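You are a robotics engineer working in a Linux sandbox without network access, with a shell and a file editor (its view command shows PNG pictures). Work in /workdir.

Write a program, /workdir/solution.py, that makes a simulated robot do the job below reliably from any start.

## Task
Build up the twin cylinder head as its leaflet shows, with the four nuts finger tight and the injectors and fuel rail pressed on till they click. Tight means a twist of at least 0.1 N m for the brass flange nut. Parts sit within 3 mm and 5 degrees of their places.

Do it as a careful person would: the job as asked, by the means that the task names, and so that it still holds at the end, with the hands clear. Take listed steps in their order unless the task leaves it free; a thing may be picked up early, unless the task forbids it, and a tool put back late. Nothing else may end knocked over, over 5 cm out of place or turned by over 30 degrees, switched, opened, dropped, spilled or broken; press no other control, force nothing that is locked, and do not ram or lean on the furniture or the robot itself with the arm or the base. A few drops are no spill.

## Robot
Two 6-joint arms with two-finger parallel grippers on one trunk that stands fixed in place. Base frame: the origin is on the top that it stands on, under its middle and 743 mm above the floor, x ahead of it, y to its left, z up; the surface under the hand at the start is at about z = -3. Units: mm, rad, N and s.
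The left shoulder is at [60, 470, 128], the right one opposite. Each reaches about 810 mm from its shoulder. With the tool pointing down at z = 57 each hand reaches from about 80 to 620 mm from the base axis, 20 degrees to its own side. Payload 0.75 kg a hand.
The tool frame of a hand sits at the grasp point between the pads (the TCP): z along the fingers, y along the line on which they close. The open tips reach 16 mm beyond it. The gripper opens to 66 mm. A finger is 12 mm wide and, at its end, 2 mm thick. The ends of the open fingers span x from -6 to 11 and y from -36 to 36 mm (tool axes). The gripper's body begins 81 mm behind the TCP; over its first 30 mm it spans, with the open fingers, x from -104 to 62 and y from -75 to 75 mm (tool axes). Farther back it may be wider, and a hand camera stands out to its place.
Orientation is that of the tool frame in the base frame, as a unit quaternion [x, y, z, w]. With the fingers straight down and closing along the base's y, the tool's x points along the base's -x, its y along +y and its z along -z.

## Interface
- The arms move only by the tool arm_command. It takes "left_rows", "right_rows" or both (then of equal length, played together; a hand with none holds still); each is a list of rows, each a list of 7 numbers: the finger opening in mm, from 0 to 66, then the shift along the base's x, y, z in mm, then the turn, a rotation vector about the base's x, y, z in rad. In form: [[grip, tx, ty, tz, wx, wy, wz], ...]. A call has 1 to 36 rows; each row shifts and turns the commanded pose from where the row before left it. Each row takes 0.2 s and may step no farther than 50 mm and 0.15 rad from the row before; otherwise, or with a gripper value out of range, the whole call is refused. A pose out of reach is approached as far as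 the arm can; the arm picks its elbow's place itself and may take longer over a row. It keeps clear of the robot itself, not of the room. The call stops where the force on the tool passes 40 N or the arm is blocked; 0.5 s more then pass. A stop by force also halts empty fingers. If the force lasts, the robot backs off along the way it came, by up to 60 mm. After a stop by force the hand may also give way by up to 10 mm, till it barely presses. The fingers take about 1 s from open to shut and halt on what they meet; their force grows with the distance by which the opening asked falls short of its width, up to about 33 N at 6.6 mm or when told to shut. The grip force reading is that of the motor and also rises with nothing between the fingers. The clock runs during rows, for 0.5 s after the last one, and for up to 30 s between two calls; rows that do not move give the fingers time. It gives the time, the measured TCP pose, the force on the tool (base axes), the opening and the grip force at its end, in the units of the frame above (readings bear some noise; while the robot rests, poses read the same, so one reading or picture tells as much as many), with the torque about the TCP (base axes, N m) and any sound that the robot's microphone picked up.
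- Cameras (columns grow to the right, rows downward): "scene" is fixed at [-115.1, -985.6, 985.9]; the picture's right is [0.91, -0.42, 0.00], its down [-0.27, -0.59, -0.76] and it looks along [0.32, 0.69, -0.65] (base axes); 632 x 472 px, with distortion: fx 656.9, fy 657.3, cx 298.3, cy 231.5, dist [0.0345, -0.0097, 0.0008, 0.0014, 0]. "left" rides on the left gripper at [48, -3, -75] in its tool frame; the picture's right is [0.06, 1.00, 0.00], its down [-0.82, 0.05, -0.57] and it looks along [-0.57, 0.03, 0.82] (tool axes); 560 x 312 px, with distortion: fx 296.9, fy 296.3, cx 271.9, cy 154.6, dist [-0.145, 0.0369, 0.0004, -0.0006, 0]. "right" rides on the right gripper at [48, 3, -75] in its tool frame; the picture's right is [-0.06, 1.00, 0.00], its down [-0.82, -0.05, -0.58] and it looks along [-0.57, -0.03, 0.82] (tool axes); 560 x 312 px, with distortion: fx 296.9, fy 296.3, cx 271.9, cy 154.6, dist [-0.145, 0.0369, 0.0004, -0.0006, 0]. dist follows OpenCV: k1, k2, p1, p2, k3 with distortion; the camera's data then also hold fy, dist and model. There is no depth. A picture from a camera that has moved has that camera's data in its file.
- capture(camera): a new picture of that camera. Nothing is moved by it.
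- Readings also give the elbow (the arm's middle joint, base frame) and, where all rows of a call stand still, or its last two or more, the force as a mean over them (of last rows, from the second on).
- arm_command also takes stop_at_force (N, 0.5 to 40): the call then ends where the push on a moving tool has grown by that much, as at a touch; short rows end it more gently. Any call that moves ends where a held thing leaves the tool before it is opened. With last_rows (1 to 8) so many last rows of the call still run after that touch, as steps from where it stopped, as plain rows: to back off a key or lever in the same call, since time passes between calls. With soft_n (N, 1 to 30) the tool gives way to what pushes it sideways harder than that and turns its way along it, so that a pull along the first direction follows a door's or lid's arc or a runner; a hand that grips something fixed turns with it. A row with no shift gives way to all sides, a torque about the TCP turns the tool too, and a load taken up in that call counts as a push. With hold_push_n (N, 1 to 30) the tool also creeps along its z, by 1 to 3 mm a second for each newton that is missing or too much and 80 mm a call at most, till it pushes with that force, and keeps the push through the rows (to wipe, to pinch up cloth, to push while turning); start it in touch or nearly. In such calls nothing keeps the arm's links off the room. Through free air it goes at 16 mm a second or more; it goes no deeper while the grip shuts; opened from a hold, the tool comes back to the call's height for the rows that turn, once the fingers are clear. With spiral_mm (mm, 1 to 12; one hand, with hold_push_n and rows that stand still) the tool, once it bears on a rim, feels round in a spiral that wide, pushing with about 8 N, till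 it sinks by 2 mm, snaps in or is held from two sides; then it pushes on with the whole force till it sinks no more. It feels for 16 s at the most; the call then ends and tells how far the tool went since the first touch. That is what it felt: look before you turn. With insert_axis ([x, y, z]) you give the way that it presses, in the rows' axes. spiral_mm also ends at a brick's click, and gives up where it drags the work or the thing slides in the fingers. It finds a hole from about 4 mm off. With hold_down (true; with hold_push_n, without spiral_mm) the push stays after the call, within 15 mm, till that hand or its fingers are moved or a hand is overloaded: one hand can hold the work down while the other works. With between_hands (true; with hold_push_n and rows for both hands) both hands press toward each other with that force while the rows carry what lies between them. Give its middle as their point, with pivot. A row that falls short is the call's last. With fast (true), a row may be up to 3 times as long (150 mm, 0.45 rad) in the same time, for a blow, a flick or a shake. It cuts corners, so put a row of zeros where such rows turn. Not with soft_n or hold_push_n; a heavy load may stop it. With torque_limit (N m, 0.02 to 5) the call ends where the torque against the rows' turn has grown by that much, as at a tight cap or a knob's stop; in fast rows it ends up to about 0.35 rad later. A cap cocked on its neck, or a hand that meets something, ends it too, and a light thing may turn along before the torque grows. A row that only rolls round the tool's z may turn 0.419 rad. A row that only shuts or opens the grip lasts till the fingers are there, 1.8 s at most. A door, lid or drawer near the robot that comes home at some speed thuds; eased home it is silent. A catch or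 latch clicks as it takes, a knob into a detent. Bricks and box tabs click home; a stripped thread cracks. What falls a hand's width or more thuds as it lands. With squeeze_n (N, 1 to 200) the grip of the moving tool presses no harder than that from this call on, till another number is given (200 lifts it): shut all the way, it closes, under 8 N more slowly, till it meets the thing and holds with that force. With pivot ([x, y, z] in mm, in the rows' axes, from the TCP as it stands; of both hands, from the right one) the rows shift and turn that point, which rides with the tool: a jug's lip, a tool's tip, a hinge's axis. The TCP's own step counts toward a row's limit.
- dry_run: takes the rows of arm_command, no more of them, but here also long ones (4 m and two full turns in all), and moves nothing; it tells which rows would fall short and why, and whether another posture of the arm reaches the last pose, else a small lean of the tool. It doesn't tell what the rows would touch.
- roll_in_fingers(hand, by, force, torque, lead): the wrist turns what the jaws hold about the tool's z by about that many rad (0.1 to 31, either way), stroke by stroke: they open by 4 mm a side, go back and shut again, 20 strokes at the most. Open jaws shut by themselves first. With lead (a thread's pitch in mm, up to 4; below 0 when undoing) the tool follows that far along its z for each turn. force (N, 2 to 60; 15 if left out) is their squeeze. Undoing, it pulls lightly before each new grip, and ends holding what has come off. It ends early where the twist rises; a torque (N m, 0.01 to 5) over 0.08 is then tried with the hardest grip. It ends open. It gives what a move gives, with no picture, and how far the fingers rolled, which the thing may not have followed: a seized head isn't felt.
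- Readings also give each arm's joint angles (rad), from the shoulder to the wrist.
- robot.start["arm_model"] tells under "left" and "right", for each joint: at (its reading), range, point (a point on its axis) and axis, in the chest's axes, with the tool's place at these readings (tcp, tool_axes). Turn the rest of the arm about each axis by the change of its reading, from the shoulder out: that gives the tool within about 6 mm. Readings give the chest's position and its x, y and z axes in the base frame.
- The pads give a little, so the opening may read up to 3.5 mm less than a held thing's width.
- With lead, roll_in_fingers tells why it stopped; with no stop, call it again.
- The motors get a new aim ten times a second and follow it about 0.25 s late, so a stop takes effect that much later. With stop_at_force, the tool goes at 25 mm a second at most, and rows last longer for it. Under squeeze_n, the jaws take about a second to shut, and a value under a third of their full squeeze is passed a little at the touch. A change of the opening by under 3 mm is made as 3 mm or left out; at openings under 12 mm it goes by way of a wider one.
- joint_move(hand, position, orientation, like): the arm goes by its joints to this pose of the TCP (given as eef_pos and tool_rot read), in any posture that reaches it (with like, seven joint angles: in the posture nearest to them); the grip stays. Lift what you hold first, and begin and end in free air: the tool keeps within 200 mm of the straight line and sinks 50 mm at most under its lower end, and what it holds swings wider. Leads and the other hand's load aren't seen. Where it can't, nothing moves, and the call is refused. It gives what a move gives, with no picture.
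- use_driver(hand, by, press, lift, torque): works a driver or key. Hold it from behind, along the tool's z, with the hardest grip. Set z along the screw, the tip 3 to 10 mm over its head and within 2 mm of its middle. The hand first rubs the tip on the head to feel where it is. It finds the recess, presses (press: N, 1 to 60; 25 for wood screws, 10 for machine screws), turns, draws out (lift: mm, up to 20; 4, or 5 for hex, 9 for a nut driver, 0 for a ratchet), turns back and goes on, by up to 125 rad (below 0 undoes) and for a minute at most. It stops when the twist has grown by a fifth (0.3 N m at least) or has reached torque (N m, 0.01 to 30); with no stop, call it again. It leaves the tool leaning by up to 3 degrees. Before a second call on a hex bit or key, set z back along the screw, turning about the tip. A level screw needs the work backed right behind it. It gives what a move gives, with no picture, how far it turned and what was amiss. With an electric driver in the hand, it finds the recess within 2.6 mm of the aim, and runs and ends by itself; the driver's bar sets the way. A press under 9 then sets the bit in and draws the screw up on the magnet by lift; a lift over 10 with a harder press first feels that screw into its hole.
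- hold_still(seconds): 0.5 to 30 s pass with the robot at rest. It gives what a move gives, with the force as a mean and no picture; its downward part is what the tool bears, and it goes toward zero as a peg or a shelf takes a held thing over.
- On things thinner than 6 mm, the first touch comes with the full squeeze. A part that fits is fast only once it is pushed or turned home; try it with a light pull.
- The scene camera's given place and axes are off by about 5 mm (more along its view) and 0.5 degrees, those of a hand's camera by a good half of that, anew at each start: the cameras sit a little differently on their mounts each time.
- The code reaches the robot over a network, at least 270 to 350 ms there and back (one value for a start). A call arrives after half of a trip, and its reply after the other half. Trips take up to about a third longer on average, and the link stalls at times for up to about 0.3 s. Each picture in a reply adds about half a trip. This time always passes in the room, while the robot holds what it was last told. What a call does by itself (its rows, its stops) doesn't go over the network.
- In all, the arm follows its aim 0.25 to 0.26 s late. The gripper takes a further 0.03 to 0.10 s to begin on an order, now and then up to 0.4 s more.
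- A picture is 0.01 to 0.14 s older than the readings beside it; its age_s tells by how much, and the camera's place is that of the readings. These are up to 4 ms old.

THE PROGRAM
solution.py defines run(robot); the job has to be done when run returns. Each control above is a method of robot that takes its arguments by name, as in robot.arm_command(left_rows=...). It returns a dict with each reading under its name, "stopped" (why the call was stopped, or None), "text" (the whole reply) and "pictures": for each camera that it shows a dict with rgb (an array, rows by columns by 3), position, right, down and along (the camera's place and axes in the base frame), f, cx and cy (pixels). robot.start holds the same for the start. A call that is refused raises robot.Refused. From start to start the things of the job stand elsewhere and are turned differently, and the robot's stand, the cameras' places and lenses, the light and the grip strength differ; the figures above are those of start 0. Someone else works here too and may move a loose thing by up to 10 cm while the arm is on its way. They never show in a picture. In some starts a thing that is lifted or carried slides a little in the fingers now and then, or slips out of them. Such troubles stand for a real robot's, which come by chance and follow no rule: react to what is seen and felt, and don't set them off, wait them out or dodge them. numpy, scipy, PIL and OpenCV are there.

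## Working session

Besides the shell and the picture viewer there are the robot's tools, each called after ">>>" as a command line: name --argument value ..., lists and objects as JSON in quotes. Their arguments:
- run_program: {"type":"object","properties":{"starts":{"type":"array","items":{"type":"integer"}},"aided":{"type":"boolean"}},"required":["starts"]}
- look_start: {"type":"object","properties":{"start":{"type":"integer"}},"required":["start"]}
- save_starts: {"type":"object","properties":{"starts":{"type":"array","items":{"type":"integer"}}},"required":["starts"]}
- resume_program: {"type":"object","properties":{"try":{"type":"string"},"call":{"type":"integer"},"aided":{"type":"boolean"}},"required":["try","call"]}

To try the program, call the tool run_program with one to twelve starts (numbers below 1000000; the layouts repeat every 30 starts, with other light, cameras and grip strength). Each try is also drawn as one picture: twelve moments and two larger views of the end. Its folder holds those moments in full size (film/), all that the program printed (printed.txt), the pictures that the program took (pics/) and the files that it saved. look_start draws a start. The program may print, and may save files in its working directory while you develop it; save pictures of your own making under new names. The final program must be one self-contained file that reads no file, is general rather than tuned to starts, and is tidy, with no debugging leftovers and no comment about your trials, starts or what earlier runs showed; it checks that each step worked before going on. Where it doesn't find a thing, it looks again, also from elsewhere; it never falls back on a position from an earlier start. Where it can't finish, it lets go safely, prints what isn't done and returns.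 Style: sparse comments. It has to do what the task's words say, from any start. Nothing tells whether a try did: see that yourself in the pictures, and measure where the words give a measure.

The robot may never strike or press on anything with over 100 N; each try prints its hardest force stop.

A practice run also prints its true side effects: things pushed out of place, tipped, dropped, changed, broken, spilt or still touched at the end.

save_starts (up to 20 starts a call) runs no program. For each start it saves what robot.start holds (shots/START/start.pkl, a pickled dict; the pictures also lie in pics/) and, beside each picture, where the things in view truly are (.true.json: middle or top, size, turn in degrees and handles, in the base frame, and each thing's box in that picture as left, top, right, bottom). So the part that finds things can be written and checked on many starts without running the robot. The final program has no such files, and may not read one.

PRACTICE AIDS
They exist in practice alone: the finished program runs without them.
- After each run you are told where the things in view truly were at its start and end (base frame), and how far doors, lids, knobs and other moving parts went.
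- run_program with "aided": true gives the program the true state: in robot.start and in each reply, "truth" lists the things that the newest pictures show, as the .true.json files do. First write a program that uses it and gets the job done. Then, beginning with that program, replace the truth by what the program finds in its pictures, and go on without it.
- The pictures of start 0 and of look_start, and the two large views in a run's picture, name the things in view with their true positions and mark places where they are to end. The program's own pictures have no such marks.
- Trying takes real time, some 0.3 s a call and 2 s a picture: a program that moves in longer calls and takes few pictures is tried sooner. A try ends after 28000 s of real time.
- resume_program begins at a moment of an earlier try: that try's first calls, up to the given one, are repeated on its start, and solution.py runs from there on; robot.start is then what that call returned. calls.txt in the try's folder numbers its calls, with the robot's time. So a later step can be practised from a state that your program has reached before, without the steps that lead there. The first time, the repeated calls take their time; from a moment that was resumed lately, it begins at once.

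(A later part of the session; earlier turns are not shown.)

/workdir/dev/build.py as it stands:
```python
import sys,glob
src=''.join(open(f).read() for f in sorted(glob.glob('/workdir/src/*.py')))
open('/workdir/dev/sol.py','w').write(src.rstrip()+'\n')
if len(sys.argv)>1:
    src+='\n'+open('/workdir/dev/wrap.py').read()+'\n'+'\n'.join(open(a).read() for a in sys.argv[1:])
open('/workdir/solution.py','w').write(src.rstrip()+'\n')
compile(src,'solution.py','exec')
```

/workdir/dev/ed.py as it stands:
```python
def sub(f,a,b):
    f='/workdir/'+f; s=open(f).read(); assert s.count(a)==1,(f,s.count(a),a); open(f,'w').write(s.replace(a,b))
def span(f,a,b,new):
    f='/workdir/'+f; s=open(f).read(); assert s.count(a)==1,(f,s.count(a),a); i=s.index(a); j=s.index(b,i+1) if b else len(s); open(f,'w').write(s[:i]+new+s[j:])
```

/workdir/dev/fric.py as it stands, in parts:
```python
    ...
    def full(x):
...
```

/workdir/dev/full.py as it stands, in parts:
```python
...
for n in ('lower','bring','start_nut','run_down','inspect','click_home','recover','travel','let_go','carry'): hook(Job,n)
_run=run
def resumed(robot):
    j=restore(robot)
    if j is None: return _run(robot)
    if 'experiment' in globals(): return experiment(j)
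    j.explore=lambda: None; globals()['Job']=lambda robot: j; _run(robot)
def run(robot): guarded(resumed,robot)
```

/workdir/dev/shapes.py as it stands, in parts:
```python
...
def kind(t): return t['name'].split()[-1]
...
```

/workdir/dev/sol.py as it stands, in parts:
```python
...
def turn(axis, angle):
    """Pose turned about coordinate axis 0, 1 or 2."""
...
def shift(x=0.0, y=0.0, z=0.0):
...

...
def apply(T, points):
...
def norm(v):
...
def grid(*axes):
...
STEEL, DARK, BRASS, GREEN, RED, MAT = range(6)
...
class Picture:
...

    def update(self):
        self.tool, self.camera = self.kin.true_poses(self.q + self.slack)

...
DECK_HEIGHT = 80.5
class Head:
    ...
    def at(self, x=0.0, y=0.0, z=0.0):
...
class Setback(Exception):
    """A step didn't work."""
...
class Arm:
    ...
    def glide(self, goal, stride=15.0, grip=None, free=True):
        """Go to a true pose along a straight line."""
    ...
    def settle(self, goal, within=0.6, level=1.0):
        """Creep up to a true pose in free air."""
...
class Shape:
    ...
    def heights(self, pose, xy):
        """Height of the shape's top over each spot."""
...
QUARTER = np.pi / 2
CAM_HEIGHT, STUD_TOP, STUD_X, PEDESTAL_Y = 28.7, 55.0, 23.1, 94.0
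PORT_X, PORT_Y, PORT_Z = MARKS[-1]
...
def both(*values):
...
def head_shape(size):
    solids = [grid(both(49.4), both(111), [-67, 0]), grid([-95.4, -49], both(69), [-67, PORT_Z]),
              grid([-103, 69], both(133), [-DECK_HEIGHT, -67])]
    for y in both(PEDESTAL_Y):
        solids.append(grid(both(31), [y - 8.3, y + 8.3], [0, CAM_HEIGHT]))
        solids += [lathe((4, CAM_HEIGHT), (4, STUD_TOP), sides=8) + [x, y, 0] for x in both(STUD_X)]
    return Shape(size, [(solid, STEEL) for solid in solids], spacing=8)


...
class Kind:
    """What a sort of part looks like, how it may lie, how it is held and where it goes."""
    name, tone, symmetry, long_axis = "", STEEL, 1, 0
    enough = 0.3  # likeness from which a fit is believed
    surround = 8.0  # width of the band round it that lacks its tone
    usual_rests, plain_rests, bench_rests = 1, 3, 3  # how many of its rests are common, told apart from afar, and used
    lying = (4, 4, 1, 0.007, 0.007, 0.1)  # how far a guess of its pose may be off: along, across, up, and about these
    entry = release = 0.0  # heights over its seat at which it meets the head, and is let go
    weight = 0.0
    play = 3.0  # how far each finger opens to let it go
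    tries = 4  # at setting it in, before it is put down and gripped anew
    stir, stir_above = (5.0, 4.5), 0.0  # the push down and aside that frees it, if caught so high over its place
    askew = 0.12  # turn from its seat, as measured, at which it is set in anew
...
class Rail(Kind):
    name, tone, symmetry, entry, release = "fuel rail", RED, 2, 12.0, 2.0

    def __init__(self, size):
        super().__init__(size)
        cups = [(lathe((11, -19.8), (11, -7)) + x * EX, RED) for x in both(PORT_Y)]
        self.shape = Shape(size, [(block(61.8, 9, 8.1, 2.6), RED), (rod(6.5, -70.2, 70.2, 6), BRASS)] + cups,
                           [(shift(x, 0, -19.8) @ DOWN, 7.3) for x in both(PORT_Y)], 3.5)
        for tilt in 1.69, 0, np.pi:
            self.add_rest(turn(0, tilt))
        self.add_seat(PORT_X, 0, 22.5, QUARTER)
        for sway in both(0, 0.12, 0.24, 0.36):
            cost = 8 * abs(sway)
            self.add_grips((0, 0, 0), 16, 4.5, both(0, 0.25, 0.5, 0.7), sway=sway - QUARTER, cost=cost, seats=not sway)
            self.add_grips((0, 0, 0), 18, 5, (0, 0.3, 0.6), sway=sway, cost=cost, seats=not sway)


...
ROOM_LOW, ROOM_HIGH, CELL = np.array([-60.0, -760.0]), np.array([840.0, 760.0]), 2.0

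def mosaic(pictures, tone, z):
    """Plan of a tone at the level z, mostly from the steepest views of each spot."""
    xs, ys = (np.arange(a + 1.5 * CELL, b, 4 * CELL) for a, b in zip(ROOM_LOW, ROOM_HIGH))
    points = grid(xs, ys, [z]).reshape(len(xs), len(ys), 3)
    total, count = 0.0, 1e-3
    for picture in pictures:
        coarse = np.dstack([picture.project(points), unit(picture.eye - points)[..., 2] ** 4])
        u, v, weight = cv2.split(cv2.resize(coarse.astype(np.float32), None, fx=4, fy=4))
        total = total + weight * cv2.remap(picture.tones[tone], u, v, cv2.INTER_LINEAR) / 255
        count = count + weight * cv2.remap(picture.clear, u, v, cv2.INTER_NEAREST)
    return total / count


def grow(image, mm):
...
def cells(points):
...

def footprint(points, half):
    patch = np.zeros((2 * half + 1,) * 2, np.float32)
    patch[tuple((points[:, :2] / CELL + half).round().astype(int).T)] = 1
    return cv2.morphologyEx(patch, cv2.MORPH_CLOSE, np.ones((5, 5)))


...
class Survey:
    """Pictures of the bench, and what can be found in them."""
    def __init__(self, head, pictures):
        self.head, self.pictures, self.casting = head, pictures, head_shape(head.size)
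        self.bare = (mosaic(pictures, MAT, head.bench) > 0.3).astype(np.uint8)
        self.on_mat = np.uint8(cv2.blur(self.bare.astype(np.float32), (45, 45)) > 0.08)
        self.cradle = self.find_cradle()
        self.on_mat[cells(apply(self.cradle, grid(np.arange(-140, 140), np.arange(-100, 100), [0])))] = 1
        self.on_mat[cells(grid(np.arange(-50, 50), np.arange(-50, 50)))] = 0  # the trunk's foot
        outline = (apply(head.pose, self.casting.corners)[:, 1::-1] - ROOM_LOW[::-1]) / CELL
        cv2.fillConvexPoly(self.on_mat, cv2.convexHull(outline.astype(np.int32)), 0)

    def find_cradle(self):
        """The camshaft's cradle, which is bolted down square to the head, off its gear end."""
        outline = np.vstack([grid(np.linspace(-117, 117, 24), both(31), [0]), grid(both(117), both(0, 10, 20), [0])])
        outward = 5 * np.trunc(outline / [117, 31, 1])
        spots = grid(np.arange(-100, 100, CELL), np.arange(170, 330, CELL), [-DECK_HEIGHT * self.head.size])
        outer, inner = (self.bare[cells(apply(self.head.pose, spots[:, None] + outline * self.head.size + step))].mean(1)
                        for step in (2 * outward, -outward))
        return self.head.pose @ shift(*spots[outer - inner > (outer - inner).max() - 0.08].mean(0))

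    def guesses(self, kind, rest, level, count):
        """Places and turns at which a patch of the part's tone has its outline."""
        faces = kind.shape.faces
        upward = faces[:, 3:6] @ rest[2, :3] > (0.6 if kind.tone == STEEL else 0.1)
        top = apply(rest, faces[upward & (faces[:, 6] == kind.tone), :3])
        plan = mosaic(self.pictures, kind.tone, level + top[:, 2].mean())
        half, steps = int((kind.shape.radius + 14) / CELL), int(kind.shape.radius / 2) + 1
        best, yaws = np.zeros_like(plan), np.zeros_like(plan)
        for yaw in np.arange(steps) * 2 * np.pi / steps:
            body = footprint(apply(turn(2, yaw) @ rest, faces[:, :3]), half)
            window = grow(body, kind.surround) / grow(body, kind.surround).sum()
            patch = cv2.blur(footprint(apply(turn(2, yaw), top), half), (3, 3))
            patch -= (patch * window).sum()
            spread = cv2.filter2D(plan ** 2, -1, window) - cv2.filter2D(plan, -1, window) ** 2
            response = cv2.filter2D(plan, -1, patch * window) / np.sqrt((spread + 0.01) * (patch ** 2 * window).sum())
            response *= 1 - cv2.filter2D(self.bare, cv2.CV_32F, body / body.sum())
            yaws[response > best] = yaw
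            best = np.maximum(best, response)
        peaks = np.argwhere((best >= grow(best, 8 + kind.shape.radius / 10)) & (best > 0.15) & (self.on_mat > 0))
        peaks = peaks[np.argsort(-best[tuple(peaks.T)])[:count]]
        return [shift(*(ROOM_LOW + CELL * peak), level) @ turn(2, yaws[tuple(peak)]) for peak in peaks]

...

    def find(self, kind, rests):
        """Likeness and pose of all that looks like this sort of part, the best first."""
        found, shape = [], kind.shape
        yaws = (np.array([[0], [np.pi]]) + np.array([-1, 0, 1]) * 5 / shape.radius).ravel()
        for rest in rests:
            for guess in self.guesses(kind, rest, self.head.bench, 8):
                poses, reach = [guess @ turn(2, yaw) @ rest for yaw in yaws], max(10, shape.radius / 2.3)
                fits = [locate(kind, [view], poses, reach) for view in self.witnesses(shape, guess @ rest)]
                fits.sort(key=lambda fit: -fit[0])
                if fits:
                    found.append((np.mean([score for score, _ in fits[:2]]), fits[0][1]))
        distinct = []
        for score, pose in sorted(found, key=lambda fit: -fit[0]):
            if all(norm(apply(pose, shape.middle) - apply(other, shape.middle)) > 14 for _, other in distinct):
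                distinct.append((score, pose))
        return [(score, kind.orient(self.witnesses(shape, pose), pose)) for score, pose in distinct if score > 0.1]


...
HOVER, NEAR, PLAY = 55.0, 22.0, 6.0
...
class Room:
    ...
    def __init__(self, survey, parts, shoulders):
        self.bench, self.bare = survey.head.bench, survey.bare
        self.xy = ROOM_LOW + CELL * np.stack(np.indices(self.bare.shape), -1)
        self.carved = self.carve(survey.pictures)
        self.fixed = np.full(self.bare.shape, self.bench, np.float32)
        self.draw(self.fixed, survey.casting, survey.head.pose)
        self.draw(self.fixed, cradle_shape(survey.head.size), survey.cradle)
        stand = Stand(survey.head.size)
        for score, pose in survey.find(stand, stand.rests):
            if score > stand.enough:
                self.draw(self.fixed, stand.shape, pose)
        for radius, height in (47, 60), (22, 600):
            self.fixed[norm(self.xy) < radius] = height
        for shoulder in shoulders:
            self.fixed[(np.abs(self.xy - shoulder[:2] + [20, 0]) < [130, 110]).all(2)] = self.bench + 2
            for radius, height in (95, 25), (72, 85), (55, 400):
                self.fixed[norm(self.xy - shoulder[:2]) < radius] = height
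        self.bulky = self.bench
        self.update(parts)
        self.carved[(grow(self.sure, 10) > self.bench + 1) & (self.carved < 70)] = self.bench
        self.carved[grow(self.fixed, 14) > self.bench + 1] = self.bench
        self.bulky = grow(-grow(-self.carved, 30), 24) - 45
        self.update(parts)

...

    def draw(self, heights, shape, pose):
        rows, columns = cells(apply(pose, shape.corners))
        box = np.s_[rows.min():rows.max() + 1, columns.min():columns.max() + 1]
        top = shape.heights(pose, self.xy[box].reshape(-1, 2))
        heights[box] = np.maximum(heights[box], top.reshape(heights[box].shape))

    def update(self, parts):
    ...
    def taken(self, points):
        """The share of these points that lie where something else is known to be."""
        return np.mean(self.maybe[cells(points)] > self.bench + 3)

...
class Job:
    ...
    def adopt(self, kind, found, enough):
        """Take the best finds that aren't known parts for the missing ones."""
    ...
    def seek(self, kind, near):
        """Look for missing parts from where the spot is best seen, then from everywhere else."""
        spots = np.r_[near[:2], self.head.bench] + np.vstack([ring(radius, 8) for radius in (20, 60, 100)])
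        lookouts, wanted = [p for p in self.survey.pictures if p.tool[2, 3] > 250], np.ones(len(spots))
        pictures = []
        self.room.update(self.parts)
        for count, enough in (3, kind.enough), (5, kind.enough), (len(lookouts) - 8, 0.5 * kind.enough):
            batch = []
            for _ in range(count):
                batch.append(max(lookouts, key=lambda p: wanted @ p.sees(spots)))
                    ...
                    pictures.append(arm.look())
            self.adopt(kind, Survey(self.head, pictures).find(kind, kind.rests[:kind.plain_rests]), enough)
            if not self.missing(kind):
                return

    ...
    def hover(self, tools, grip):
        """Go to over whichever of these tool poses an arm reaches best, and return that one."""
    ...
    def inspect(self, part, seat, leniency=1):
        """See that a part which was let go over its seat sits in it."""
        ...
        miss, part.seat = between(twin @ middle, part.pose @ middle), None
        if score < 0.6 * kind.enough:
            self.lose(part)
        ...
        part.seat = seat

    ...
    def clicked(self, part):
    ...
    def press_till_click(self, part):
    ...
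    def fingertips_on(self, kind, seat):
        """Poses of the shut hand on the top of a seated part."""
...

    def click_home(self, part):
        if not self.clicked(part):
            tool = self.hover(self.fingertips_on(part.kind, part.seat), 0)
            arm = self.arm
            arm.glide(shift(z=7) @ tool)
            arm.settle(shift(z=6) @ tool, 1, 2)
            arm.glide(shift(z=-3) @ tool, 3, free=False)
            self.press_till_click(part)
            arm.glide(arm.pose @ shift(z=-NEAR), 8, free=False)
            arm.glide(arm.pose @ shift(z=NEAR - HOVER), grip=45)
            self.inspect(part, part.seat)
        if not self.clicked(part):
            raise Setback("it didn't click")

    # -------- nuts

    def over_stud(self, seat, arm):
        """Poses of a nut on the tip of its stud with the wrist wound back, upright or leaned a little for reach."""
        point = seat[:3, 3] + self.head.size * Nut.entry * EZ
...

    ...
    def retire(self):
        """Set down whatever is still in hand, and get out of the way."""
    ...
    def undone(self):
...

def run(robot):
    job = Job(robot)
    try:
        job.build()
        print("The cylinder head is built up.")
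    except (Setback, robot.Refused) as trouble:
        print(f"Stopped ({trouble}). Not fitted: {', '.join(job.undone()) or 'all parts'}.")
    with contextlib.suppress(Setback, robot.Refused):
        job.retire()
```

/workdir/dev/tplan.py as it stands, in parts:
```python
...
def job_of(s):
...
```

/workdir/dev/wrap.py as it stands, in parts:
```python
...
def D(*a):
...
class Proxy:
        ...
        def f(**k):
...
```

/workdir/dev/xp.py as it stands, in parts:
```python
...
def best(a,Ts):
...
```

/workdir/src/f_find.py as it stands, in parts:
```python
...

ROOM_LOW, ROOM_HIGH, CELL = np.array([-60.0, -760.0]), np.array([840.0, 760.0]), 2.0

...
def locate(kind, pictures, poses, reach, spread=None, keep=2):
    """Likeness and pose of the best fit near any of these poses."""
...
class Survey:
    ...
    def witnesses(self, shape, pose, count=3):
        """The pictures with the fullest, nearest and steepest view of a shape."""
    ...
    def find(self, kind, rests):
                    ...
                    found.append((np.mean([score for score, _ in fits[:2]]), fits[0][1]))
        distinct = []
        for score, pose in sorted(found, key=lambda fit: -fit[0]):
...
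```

```bash
cd /workdir; cat > /tmp/e.py <<'EOF'
import sys; sys.path.insert(0,'/workdir/dev')
from ed import *
span('src/f_find.py','''        self.on_mat = np.uint8''','''    def find_cradle''','''        self.cradle = self.find_cradle()
        on_mat = cv2.blur(self.bare.astype(np.float32), (45, 45)) > 0.08
        on_mat[cells(apply(self.cradle, grid(np.arange(-140, 140), np.arange(-100, 100), [0])))] = True
        on_mat[norm(ROOM_XY) < 50] = False  # the trunk's foot
        self.floor = np.where(on_mat, head.bench, -np.inf)  # the level on which a part would lie
        stamp(self.floor, self.casting, head.pose)

''')
sub('src/f_find.py','''

def mosaic(''','''
ROOM_XY = np.stack(np.meshgrid(*(np.arange(a, b, CELL) for a, b in zip(ROOM_LOW, ROOM_HIGH)), indexing="ij"), -1)


def mosaic(''')
sub('src/f_find.py','2.0\n\nROOM_XY','2.0\nROOM_XY')
sub('src/f_find.py','''def footprint(''','''def stamp(heights, shape, pose):
    """Raise a height map to the top of a shape."""
    rows, columns = cells(apply(pose, shape.corners))
    box = np.s_[rows.min():rows.max() + 1, columns.min():columns.max() + 1]
    top = shape.heights(pose, ROOM_XY[box].reshape(-1, 2))
    heights[box] = np.maximum(heights[box], top.reshape(heights[box].shape))


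def footprint(''')
sub('src/f_find.py','''        peaks = np.argwhere((best >= grow(best, 8 + kind.shape.radius / 10)) & (best > 0.15) & (self.on_mat > 0))
''','''        on_level = grow(np.uint8(abs(self.floor - level) < 1), 4) > 0
        peaks = np.argwhere((best >= grow(best, 8 + kind.shape.radius / 10)) & (best > 0.15) & on_level)
''')
sub('src/f_find.py','def find(self, kind, rests):','def find(self, kind, rests, on_head=False):')
sub('src/f_find.py','''        for rest in rests:
            for guess in self.guesses(kind, rest, self.head.bench, 8):
''','''        levels = [self.head.bench] + [self.head.at(z)[2, 3] for z in (PLATE_Z, PORT_Z, 0) if on_head]
        for rest, level in itertools.product(rests, levels):
            for guess in self.guesses(kind, rest, level, 8 if level == levels[0] else 3):
''')
sub('src/e_parts.py','CAM_HEIGHT, STUD_TOP, STUD_X, PEDESTAL_Y = 28.7, 55.0, 23.1, 94.0','PLATE_Z, CAM_HEIGHT, STUD_TOP, STUD_X, PEDESTAL_Y = -67.0, 28.7, 55.0, 23.1, 94.0')
sub('src/e_parts.py','''both(111), [-67, 0]), grid([-95.4, -49], both(69), [-67, PORT_Z]),''','''both(111), [PLATE_Z, 0]), grid([-95.4, -49], both(69), [PLATE_Z, PORT_Z]),''')
sub('src/e_parts.py','[-DECK_HEIGHT, -67]','[-DECK_HEIGHT, PLATE_Z]')
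span('src/g_room.py','    def draw(','    def update','')
s=open('/workdir/src/g_room.py').read().replace('self.draw(','stamp(').replace("        self.xy = ROOM_LOW + CELL * np.stack(np.indices(self.bare.shape), -1)\n","").replace('self.xy','ROOM_XY'); open('/workdir/src/g_room.py','w').write(s)
sub('src/g_room.py','self.maybe[cells(points)] > self.bench + 3','self.maybe[cells(points)] > points[:, 2].min() + 3')
sub('src/h_job.py','''            self.adopt(kind, Survey(self.head, pictures).find(kind, kind.rests[:kind.plain_rests]), enough)
''','''            found = Survey(self.head, pictures).find(kind, kind.rests[:kind.plain_rests], on_head=len(pictures) > 3)
            self.adopt(kind, found, enough)
''')
sub('src/e_parts.py','''    enough = 0.3  # likeness from which a fit is believed
''','''    enough, enough_seated = 0.3, 0.2  # likeness from which a fit is believed
''')
sub('src/e_parts.py','''name, tone, symmetry, entry, release = "fuel rail", RED, 2, 12.0, 2.0''','''name, tone, symmetry, enough_seated, entry, release = "fuel rail", RED, 2, 0.4, 12.0, 2.0''')
sub('src/h_job.py','if score < 0.6 * kind.enough:','if score < kind.enough_seated:')
span('src/h_job.py','    def click_home','    # -------- nuts','''    def click_home(self, part):
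        for _ in range(2):
            if self.clicked(part):
                return
            tool = self.hover(self.fingertips_on(part.kind, part.seat), 0)
            arm = self.arm
            arm.glide(shift(z=7) @ tool)
            arm.settle(shift(z=6) @ tool, 1, 2)
            arm.glide(shift(z=-3) @ tool, 3, free=False)
            self.press_till_click(part)
            arm.glide(arm.pose @ shift(z=-NEAR), 8, free=False)
            arm.glide(arm.pose @ shift(z=NEAR - HOVER), grip=45)
            self.inspect(part, part.seat)
        if not self.clicked(part):
            part.seat = None
            raise Setback("it didn't click")

''')
span('src/h_job.py','def run(robot):',None,'''def run(robot):
    job = Job(robot)
    try:
        job.build()
        print("The cylinder head is built up.")
    except Exception as trouble:
        print(f"Stopped ({trouble}). Not fitted: {', '.join(job.undone()) or 'all parts'}.")
    with contextlib.suppress(Setback, robot.Refused):
        job.retire()
''')
sub('dev/full.py','_run=run\n','''_run=run
_build=Job.build
def build(j):
    try: _build(j)
    except Setback: raise
    except Exception:
        import traceback; D('Error',traceback.format_exc()); raise
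Job.build=build
''')
EOF
python3 /tmp/e.py; python3 dev/build.py dev/full.py; grep -n "def at" -A4 src/b_pic.py; grep -n "on_mat\|\.xy" dev/*.py | grep -v sol.py; cd dev; cat > /tmp/t.py <<'EOF'
import sys; sys.path.insert(0,'/workdir/dev')
from tplan import *
for s in eval(sys.argv[1]):
    j=job_of(s)
    for k in j.kinds:
        t=time.time(); f=j.survey.find(k,k.rests[:k.plain_rests],True); j.room.update([p for p in j.parts if p.kind is not k])
        print(s,k.name,' '.join(f"{c:.2f}*{1-.6*j.room.taken(apply(T,k.shape.faces[:,:3])):.1f}@{apply(T,k.shape.corners)[:,2].min()-j.head.bench:.0f}" for c,T in f[:len(k.seats)+4]),f'{time.time()-t:.0f}s')
EOF
python3 /tmp/t.py '[0,8]' > /tmp/p0.txt & python3 /tmp/t.py '[5,17]' > /tmp/p1.txt; wait; cat /tmp/p0.txt /tmp/p1.txt
```

```text
220:    def at(self, x=0.0, y=0.0, z=0.0):
221-        return self.pose @ shift(*(self.size * np.array([x, y, z])))
222-
223-    def match(self, picture):
224-        """Look for the pattern of the deck's holes anywhere in a picture: (rough state, mark pixels)."""Traceback (most recent call last):
  File "/tmp/t.py", line 4, in <module>
    j=job_of(s)
  File "/workdir/dev/tplan.py", line 12, in job_of
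    arms,head,sv,kinds,parts,F,room=world(s); j=Job.__new__(Job)
                                    ~~~~~^^^
  File "/workdir/dev/tplan.py", line 6, in world
    arms,head,pics,truth=quick(s); arms=list(arms.values()); sv=Survey(head,[p for p in pics if p.tag in('start','survey','cal')]); kinds=[K(head.size) for K in KINDS]
                                                                ~~~~~~^^^^^^^^^^^^^^^^^^^^^^^^^^^^^^^^^^^^^^^^^^^^^^^^^^^^^^^^^^^^
  File "/workdir/dev/sol.py", line 1255, in __init__
    on_mat[norm(ROOM_XY) < 50] = False  # the trunk's foot
    ~~~~~~^^^^^^^^^^^^^^^^^^^^
IndexError: boolean index did not match indexed array along axis 0; size of axis is 452 but size of corresponding boolean axis is 450
Traceback (most recent call last):
  File "/tmp/t.py", line 4, in <module>
    j=job_of(s)
  File "/workdir/dev/tplan.py", line 12, in job_of
    arms,head,sv,kinds,parts,F,room=world(s); j=Job.__new__(Job)
                                    ~~~~~^^^
  File "/workdir/dev/tplan.py", line 6, in world
    arms,head,pics,truth=quick(s); arms=list(arms.values()); sv=Survey(head,[p for p in pics if p.tag in('start','survey','cal')]); kinds=[K(head.size) for K in KINDS]
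                                                                ~~~~~~^^^^^^^^^^^^^^^^^^^^^^^^^^^^^^^^^^^^^^^^^^^^^^^^^^^^^^^^^^^^
  File "/workdir/dev/sol.py", line 1255, in __init__
    on_mat[norm(ROOM_XY) < 50] = False  # the trunk's foot
    ~~~~~~^^^^^^^^^^^^^^^^^^^^
IndexError: boolean index did not match indexed array along axis 0; size of axis is 452 but size of corresponding boolean axis is 450
```

```bash
cd /workdir; sed -i 's/np.array(\[840.0, 760.0\])/np.array([844.0, 760.0])/; s/self.head.at(z)\[2, 3\]/self.head.at(z=z)[2, 3]/' src/f_find.py; python3 dev/build.py dev/full.py; cd dev; python3 /tmp/t.py '[0,8]' > /tmp/p0.txt & python3 /tmp/t.py '[5,17]' > /tmp/p1.txt; wait; cat /tmp/p0.txt /tmp/p1.txt
```

```text
0 tappet 0.64*1.0@-0 0.63*0.4@13 0.62*1.0@-0 0.59*1.0@-0 0.58*1.0@-0 0.51*1.0@43 0.51*1.0@43 0.36*0.9@77 8s
0 camshaft 0.57*1.0@-1 0.44*1.0@5 0.23*0.4@8 0.21*0.9@77 0.18*0.5@11 33s
0 cap 0.93*1.0@-0 0.93*1.0@0 0.62*0.5@13 0.57*1.0@43 0.54*0.9@-0 0.53*1.0@43 17s
0 nut 0.64*1.0@-0 0.57*1.0@0 0.51*1.0@0 0.48*1.0@-0 0.41*0.7@-0 0.41*0.6@-0 0.40*0.8@13 0.30*0.4@0 10s
0 injector 0.48*1.0@-0 0.35*1.0@-0 0.12*0.8@-0 10s
0 fuel rail 0.63*1.0@-0 0.52*1.0@13 0.47*1.0@13 0.35*1.0@13 0.35*1.0@13 31s
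8 tappet 0.65*1.0@-0 0.64*1.0@-0 0.62*1.0@43 0.62*1.0@-0 0.59*0.4@-0 0.57*1.0@0 0.55*0.7@-0 0.54*0.5@0 9s
8 camshaft 0.59*0.9@8 0.49*0.9@0 0.35*1.0@7 0.19*0.9@77 0.18*0.4@5 36s
8 cap 0.92*0.5@0 0.91*1.0@0 0.55*0.9@-0 0.47*0.7@-0 0.46*0.4@-0 0.45*0.4@0 16s
8 nut 0.75*1.0@0 0.61*1.0@-0 0.53*1.0@0 0.44*1.0@-0 0.38*1.0@13 0.32*0.7@-0 0.24*0.4@0 0.24*1.0@13 9s
8 injector 0.38*1.0@-0 0.35*1.0@-0 10s
8 fuel rail 0.71*1.0@-0 0.50*1.0@13 0.47*1.0@13 0.41*1.0@13 0.40*1.0@13 30s
5 tappet 0.68*1.0@-0 0.66*1.0@-0 0.64*1.0@0 0.60*1.0@-0 0.50*1.0@48 0.39*1.0@48 0.27*0.6@14 0.27*0.8@86 9s
5 camshaft 0.44*0.9@-0 0.25*0.9@7 0.18*0.6@47 0.17*0.6@-0 0.17*0.9@87 40s
5 cap 0.92*1.0@-0 0.86*1.0@0 0.52*1.0@48 0.50*0.7@0 0.49*1.0@48 0.45*1.0@48 19s
5 nut 0.66*1.0@0 0.60*1.0@0 0.54*1.0@0 0.53*1.0@0 0.37*1.0@14 0.33*1.0@14 0.33*0.7@-0 0.30*0.6@-0 10s
5 injector 0.38*1.0@-0 0.36*1.0@-0 9s
5 fuel rail 0.70*0.9@-0 0.50*1.0@14 0.46*1.0@14 0.44*1.0@14 0.39*1.0@14 30s
17 tappet 0.69*1.0@-0 0.63*1.0@-0 0.61*1.0@-0 0.61*1.0@-0 0.51*0.6@-0 0.49*0.7@0 0.47*1.0@41 0.44*0.7@-0 9s
17 camshaft 0.58*0.9@9 0.40*0.9@2 0.37*1.0@7 0.20*0.4@-0 0.20*0.4@8 33s
17 cap 0.95*1.0@-0 0.94*1.0@-0 0.62*0.9@-0 0.61*0.9@0 0.56*0.9@0 0.54*0.4@12 17s
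17 nut 0.72*1.0@-0 0.69*1.0@-0 0.66*1.0@-0 0.42*1.0@0 0.30*0.6@0 0.28*0.6@0 0.27*1.0@13 0.25*0.6@-0 9s
17 injector 0.44*1.0@-0 0.40*1.0@-0 9s
17 fuel rail 0.68*1.0@0 0.49*1.0@12 0.45*1.0@12 0.40*1.0@12 0.38*1.0@12 30s
```

```bash
cd /workdir; cat > /tmp/e.py <<'EOF'
import sys; sys.path.insert(0,'/workdir/dev')
from ed import *
span('src/f_find.py','    def find(self, kind','        distinct = []','''    def fit(self, kind, poses, reach):
        """The best fit near any of these poses, with its likeness in the two pictures that show it best."""
        fits = [locate(kind, [view], poses, reach) for view in self.witnesses(kind.shape, poses[0])] or [(0, poses[0])]
        fits.sort(key=lambda fit: -fit[0])
        return np.mean([score for score, _ in fits[:2]]), fits[0][1]

    def find(self, kind, rests, earlier=None):
        """Likeness and pose of all that looks like this sort of part: on the mat, or new on the head since earlier."""
        found, shape = [], kind.shape
        yaws = (np.array([[0], [np.pi]]) + np.array([0, -1, 1]) * 5 / shape.radius).ravel()
        ledges = [self.head.at(z=z)[2, 3] for z in (PLATE_Z, PORT_Z, 0) if earlier]
        for rest, level in itertools.product(rests, [self.head.bench] + ledges):
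            for guess in self.guesses(kind, rest, level, 5 if level in ledges else 8):
                poses, reach = [guess @ turn(2, yaw) @ rest for yaw in yaws], max(10, shape.radius / 2.3)
                score, pose = self.fit(kind, poses, reach)
                if level not in ledges or earlier.fit(kind, poses, reach)[0] < 0.8 * score - 0.05:
                    found.append((score, pose))
''')
sub('src/h_job.py','''            found = Survey(self.head, pictures).find(kind, kind.rests[:kind.plain_rests], on_head=len(pictures) > 3)
            self.adopt(kind, found, enough)
''','''            earlier = self.survey if norm(near[:2] - self.head.pose[:2, 3]) < 170 or len(pictures) > 8 else None
            self.adopt(kind, Survey(self.head, pictures).find(kind, kind.rests[:kind.plain_rests], earlier), enough)
''')
EOF
python3 /tmp/e.py; python3 dev/build.py dev/full.py; sed -i 's/k.plain_rests\],True/k.plain_rests],j.survey/' /tmp/t.py; cd dev; python3 /tmp/t.py '[0]'
```

```text
0 tappet 0.64*1.0@-0 0.62*1.0@-0 0.59*1.0@-0 0.58*1.0@-0 0.30*0.6@-0 0.28*0.6@-0 0.22*0.5@-0 0.17*0.5@-0 11s
0 camshaft 0.57*1.0@-1 0.44*1.0@5 0.23*0.4@8 0.16*0.4@0 0.15*1.0@-0 38s
0 cap 0.93*1.0@-0 0.93*1.0@0 0.54*0.9@-0 0.49*0.8@-0 0.42*0.5@-0 0.36*1.0@-0 19s
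0 nut 0.64*1.0@-0 0.57*1.0@0 0.51*1.0@0 0.48*1.0@-0 0.41*0.7@-0 0.41*0.6@-0 0.30*0.4@0 0.21*0.4@-0 14s
0 injector 0.48*1.0@-0 0.35*1.0@-0 0.12*0.8@-0 9s
0 fuel rail 0.63*1.0@-0 0.32*0.6@0 0.29*0.6@0 0.27*0.6@-0 0.27*0.7@-0 33s
```

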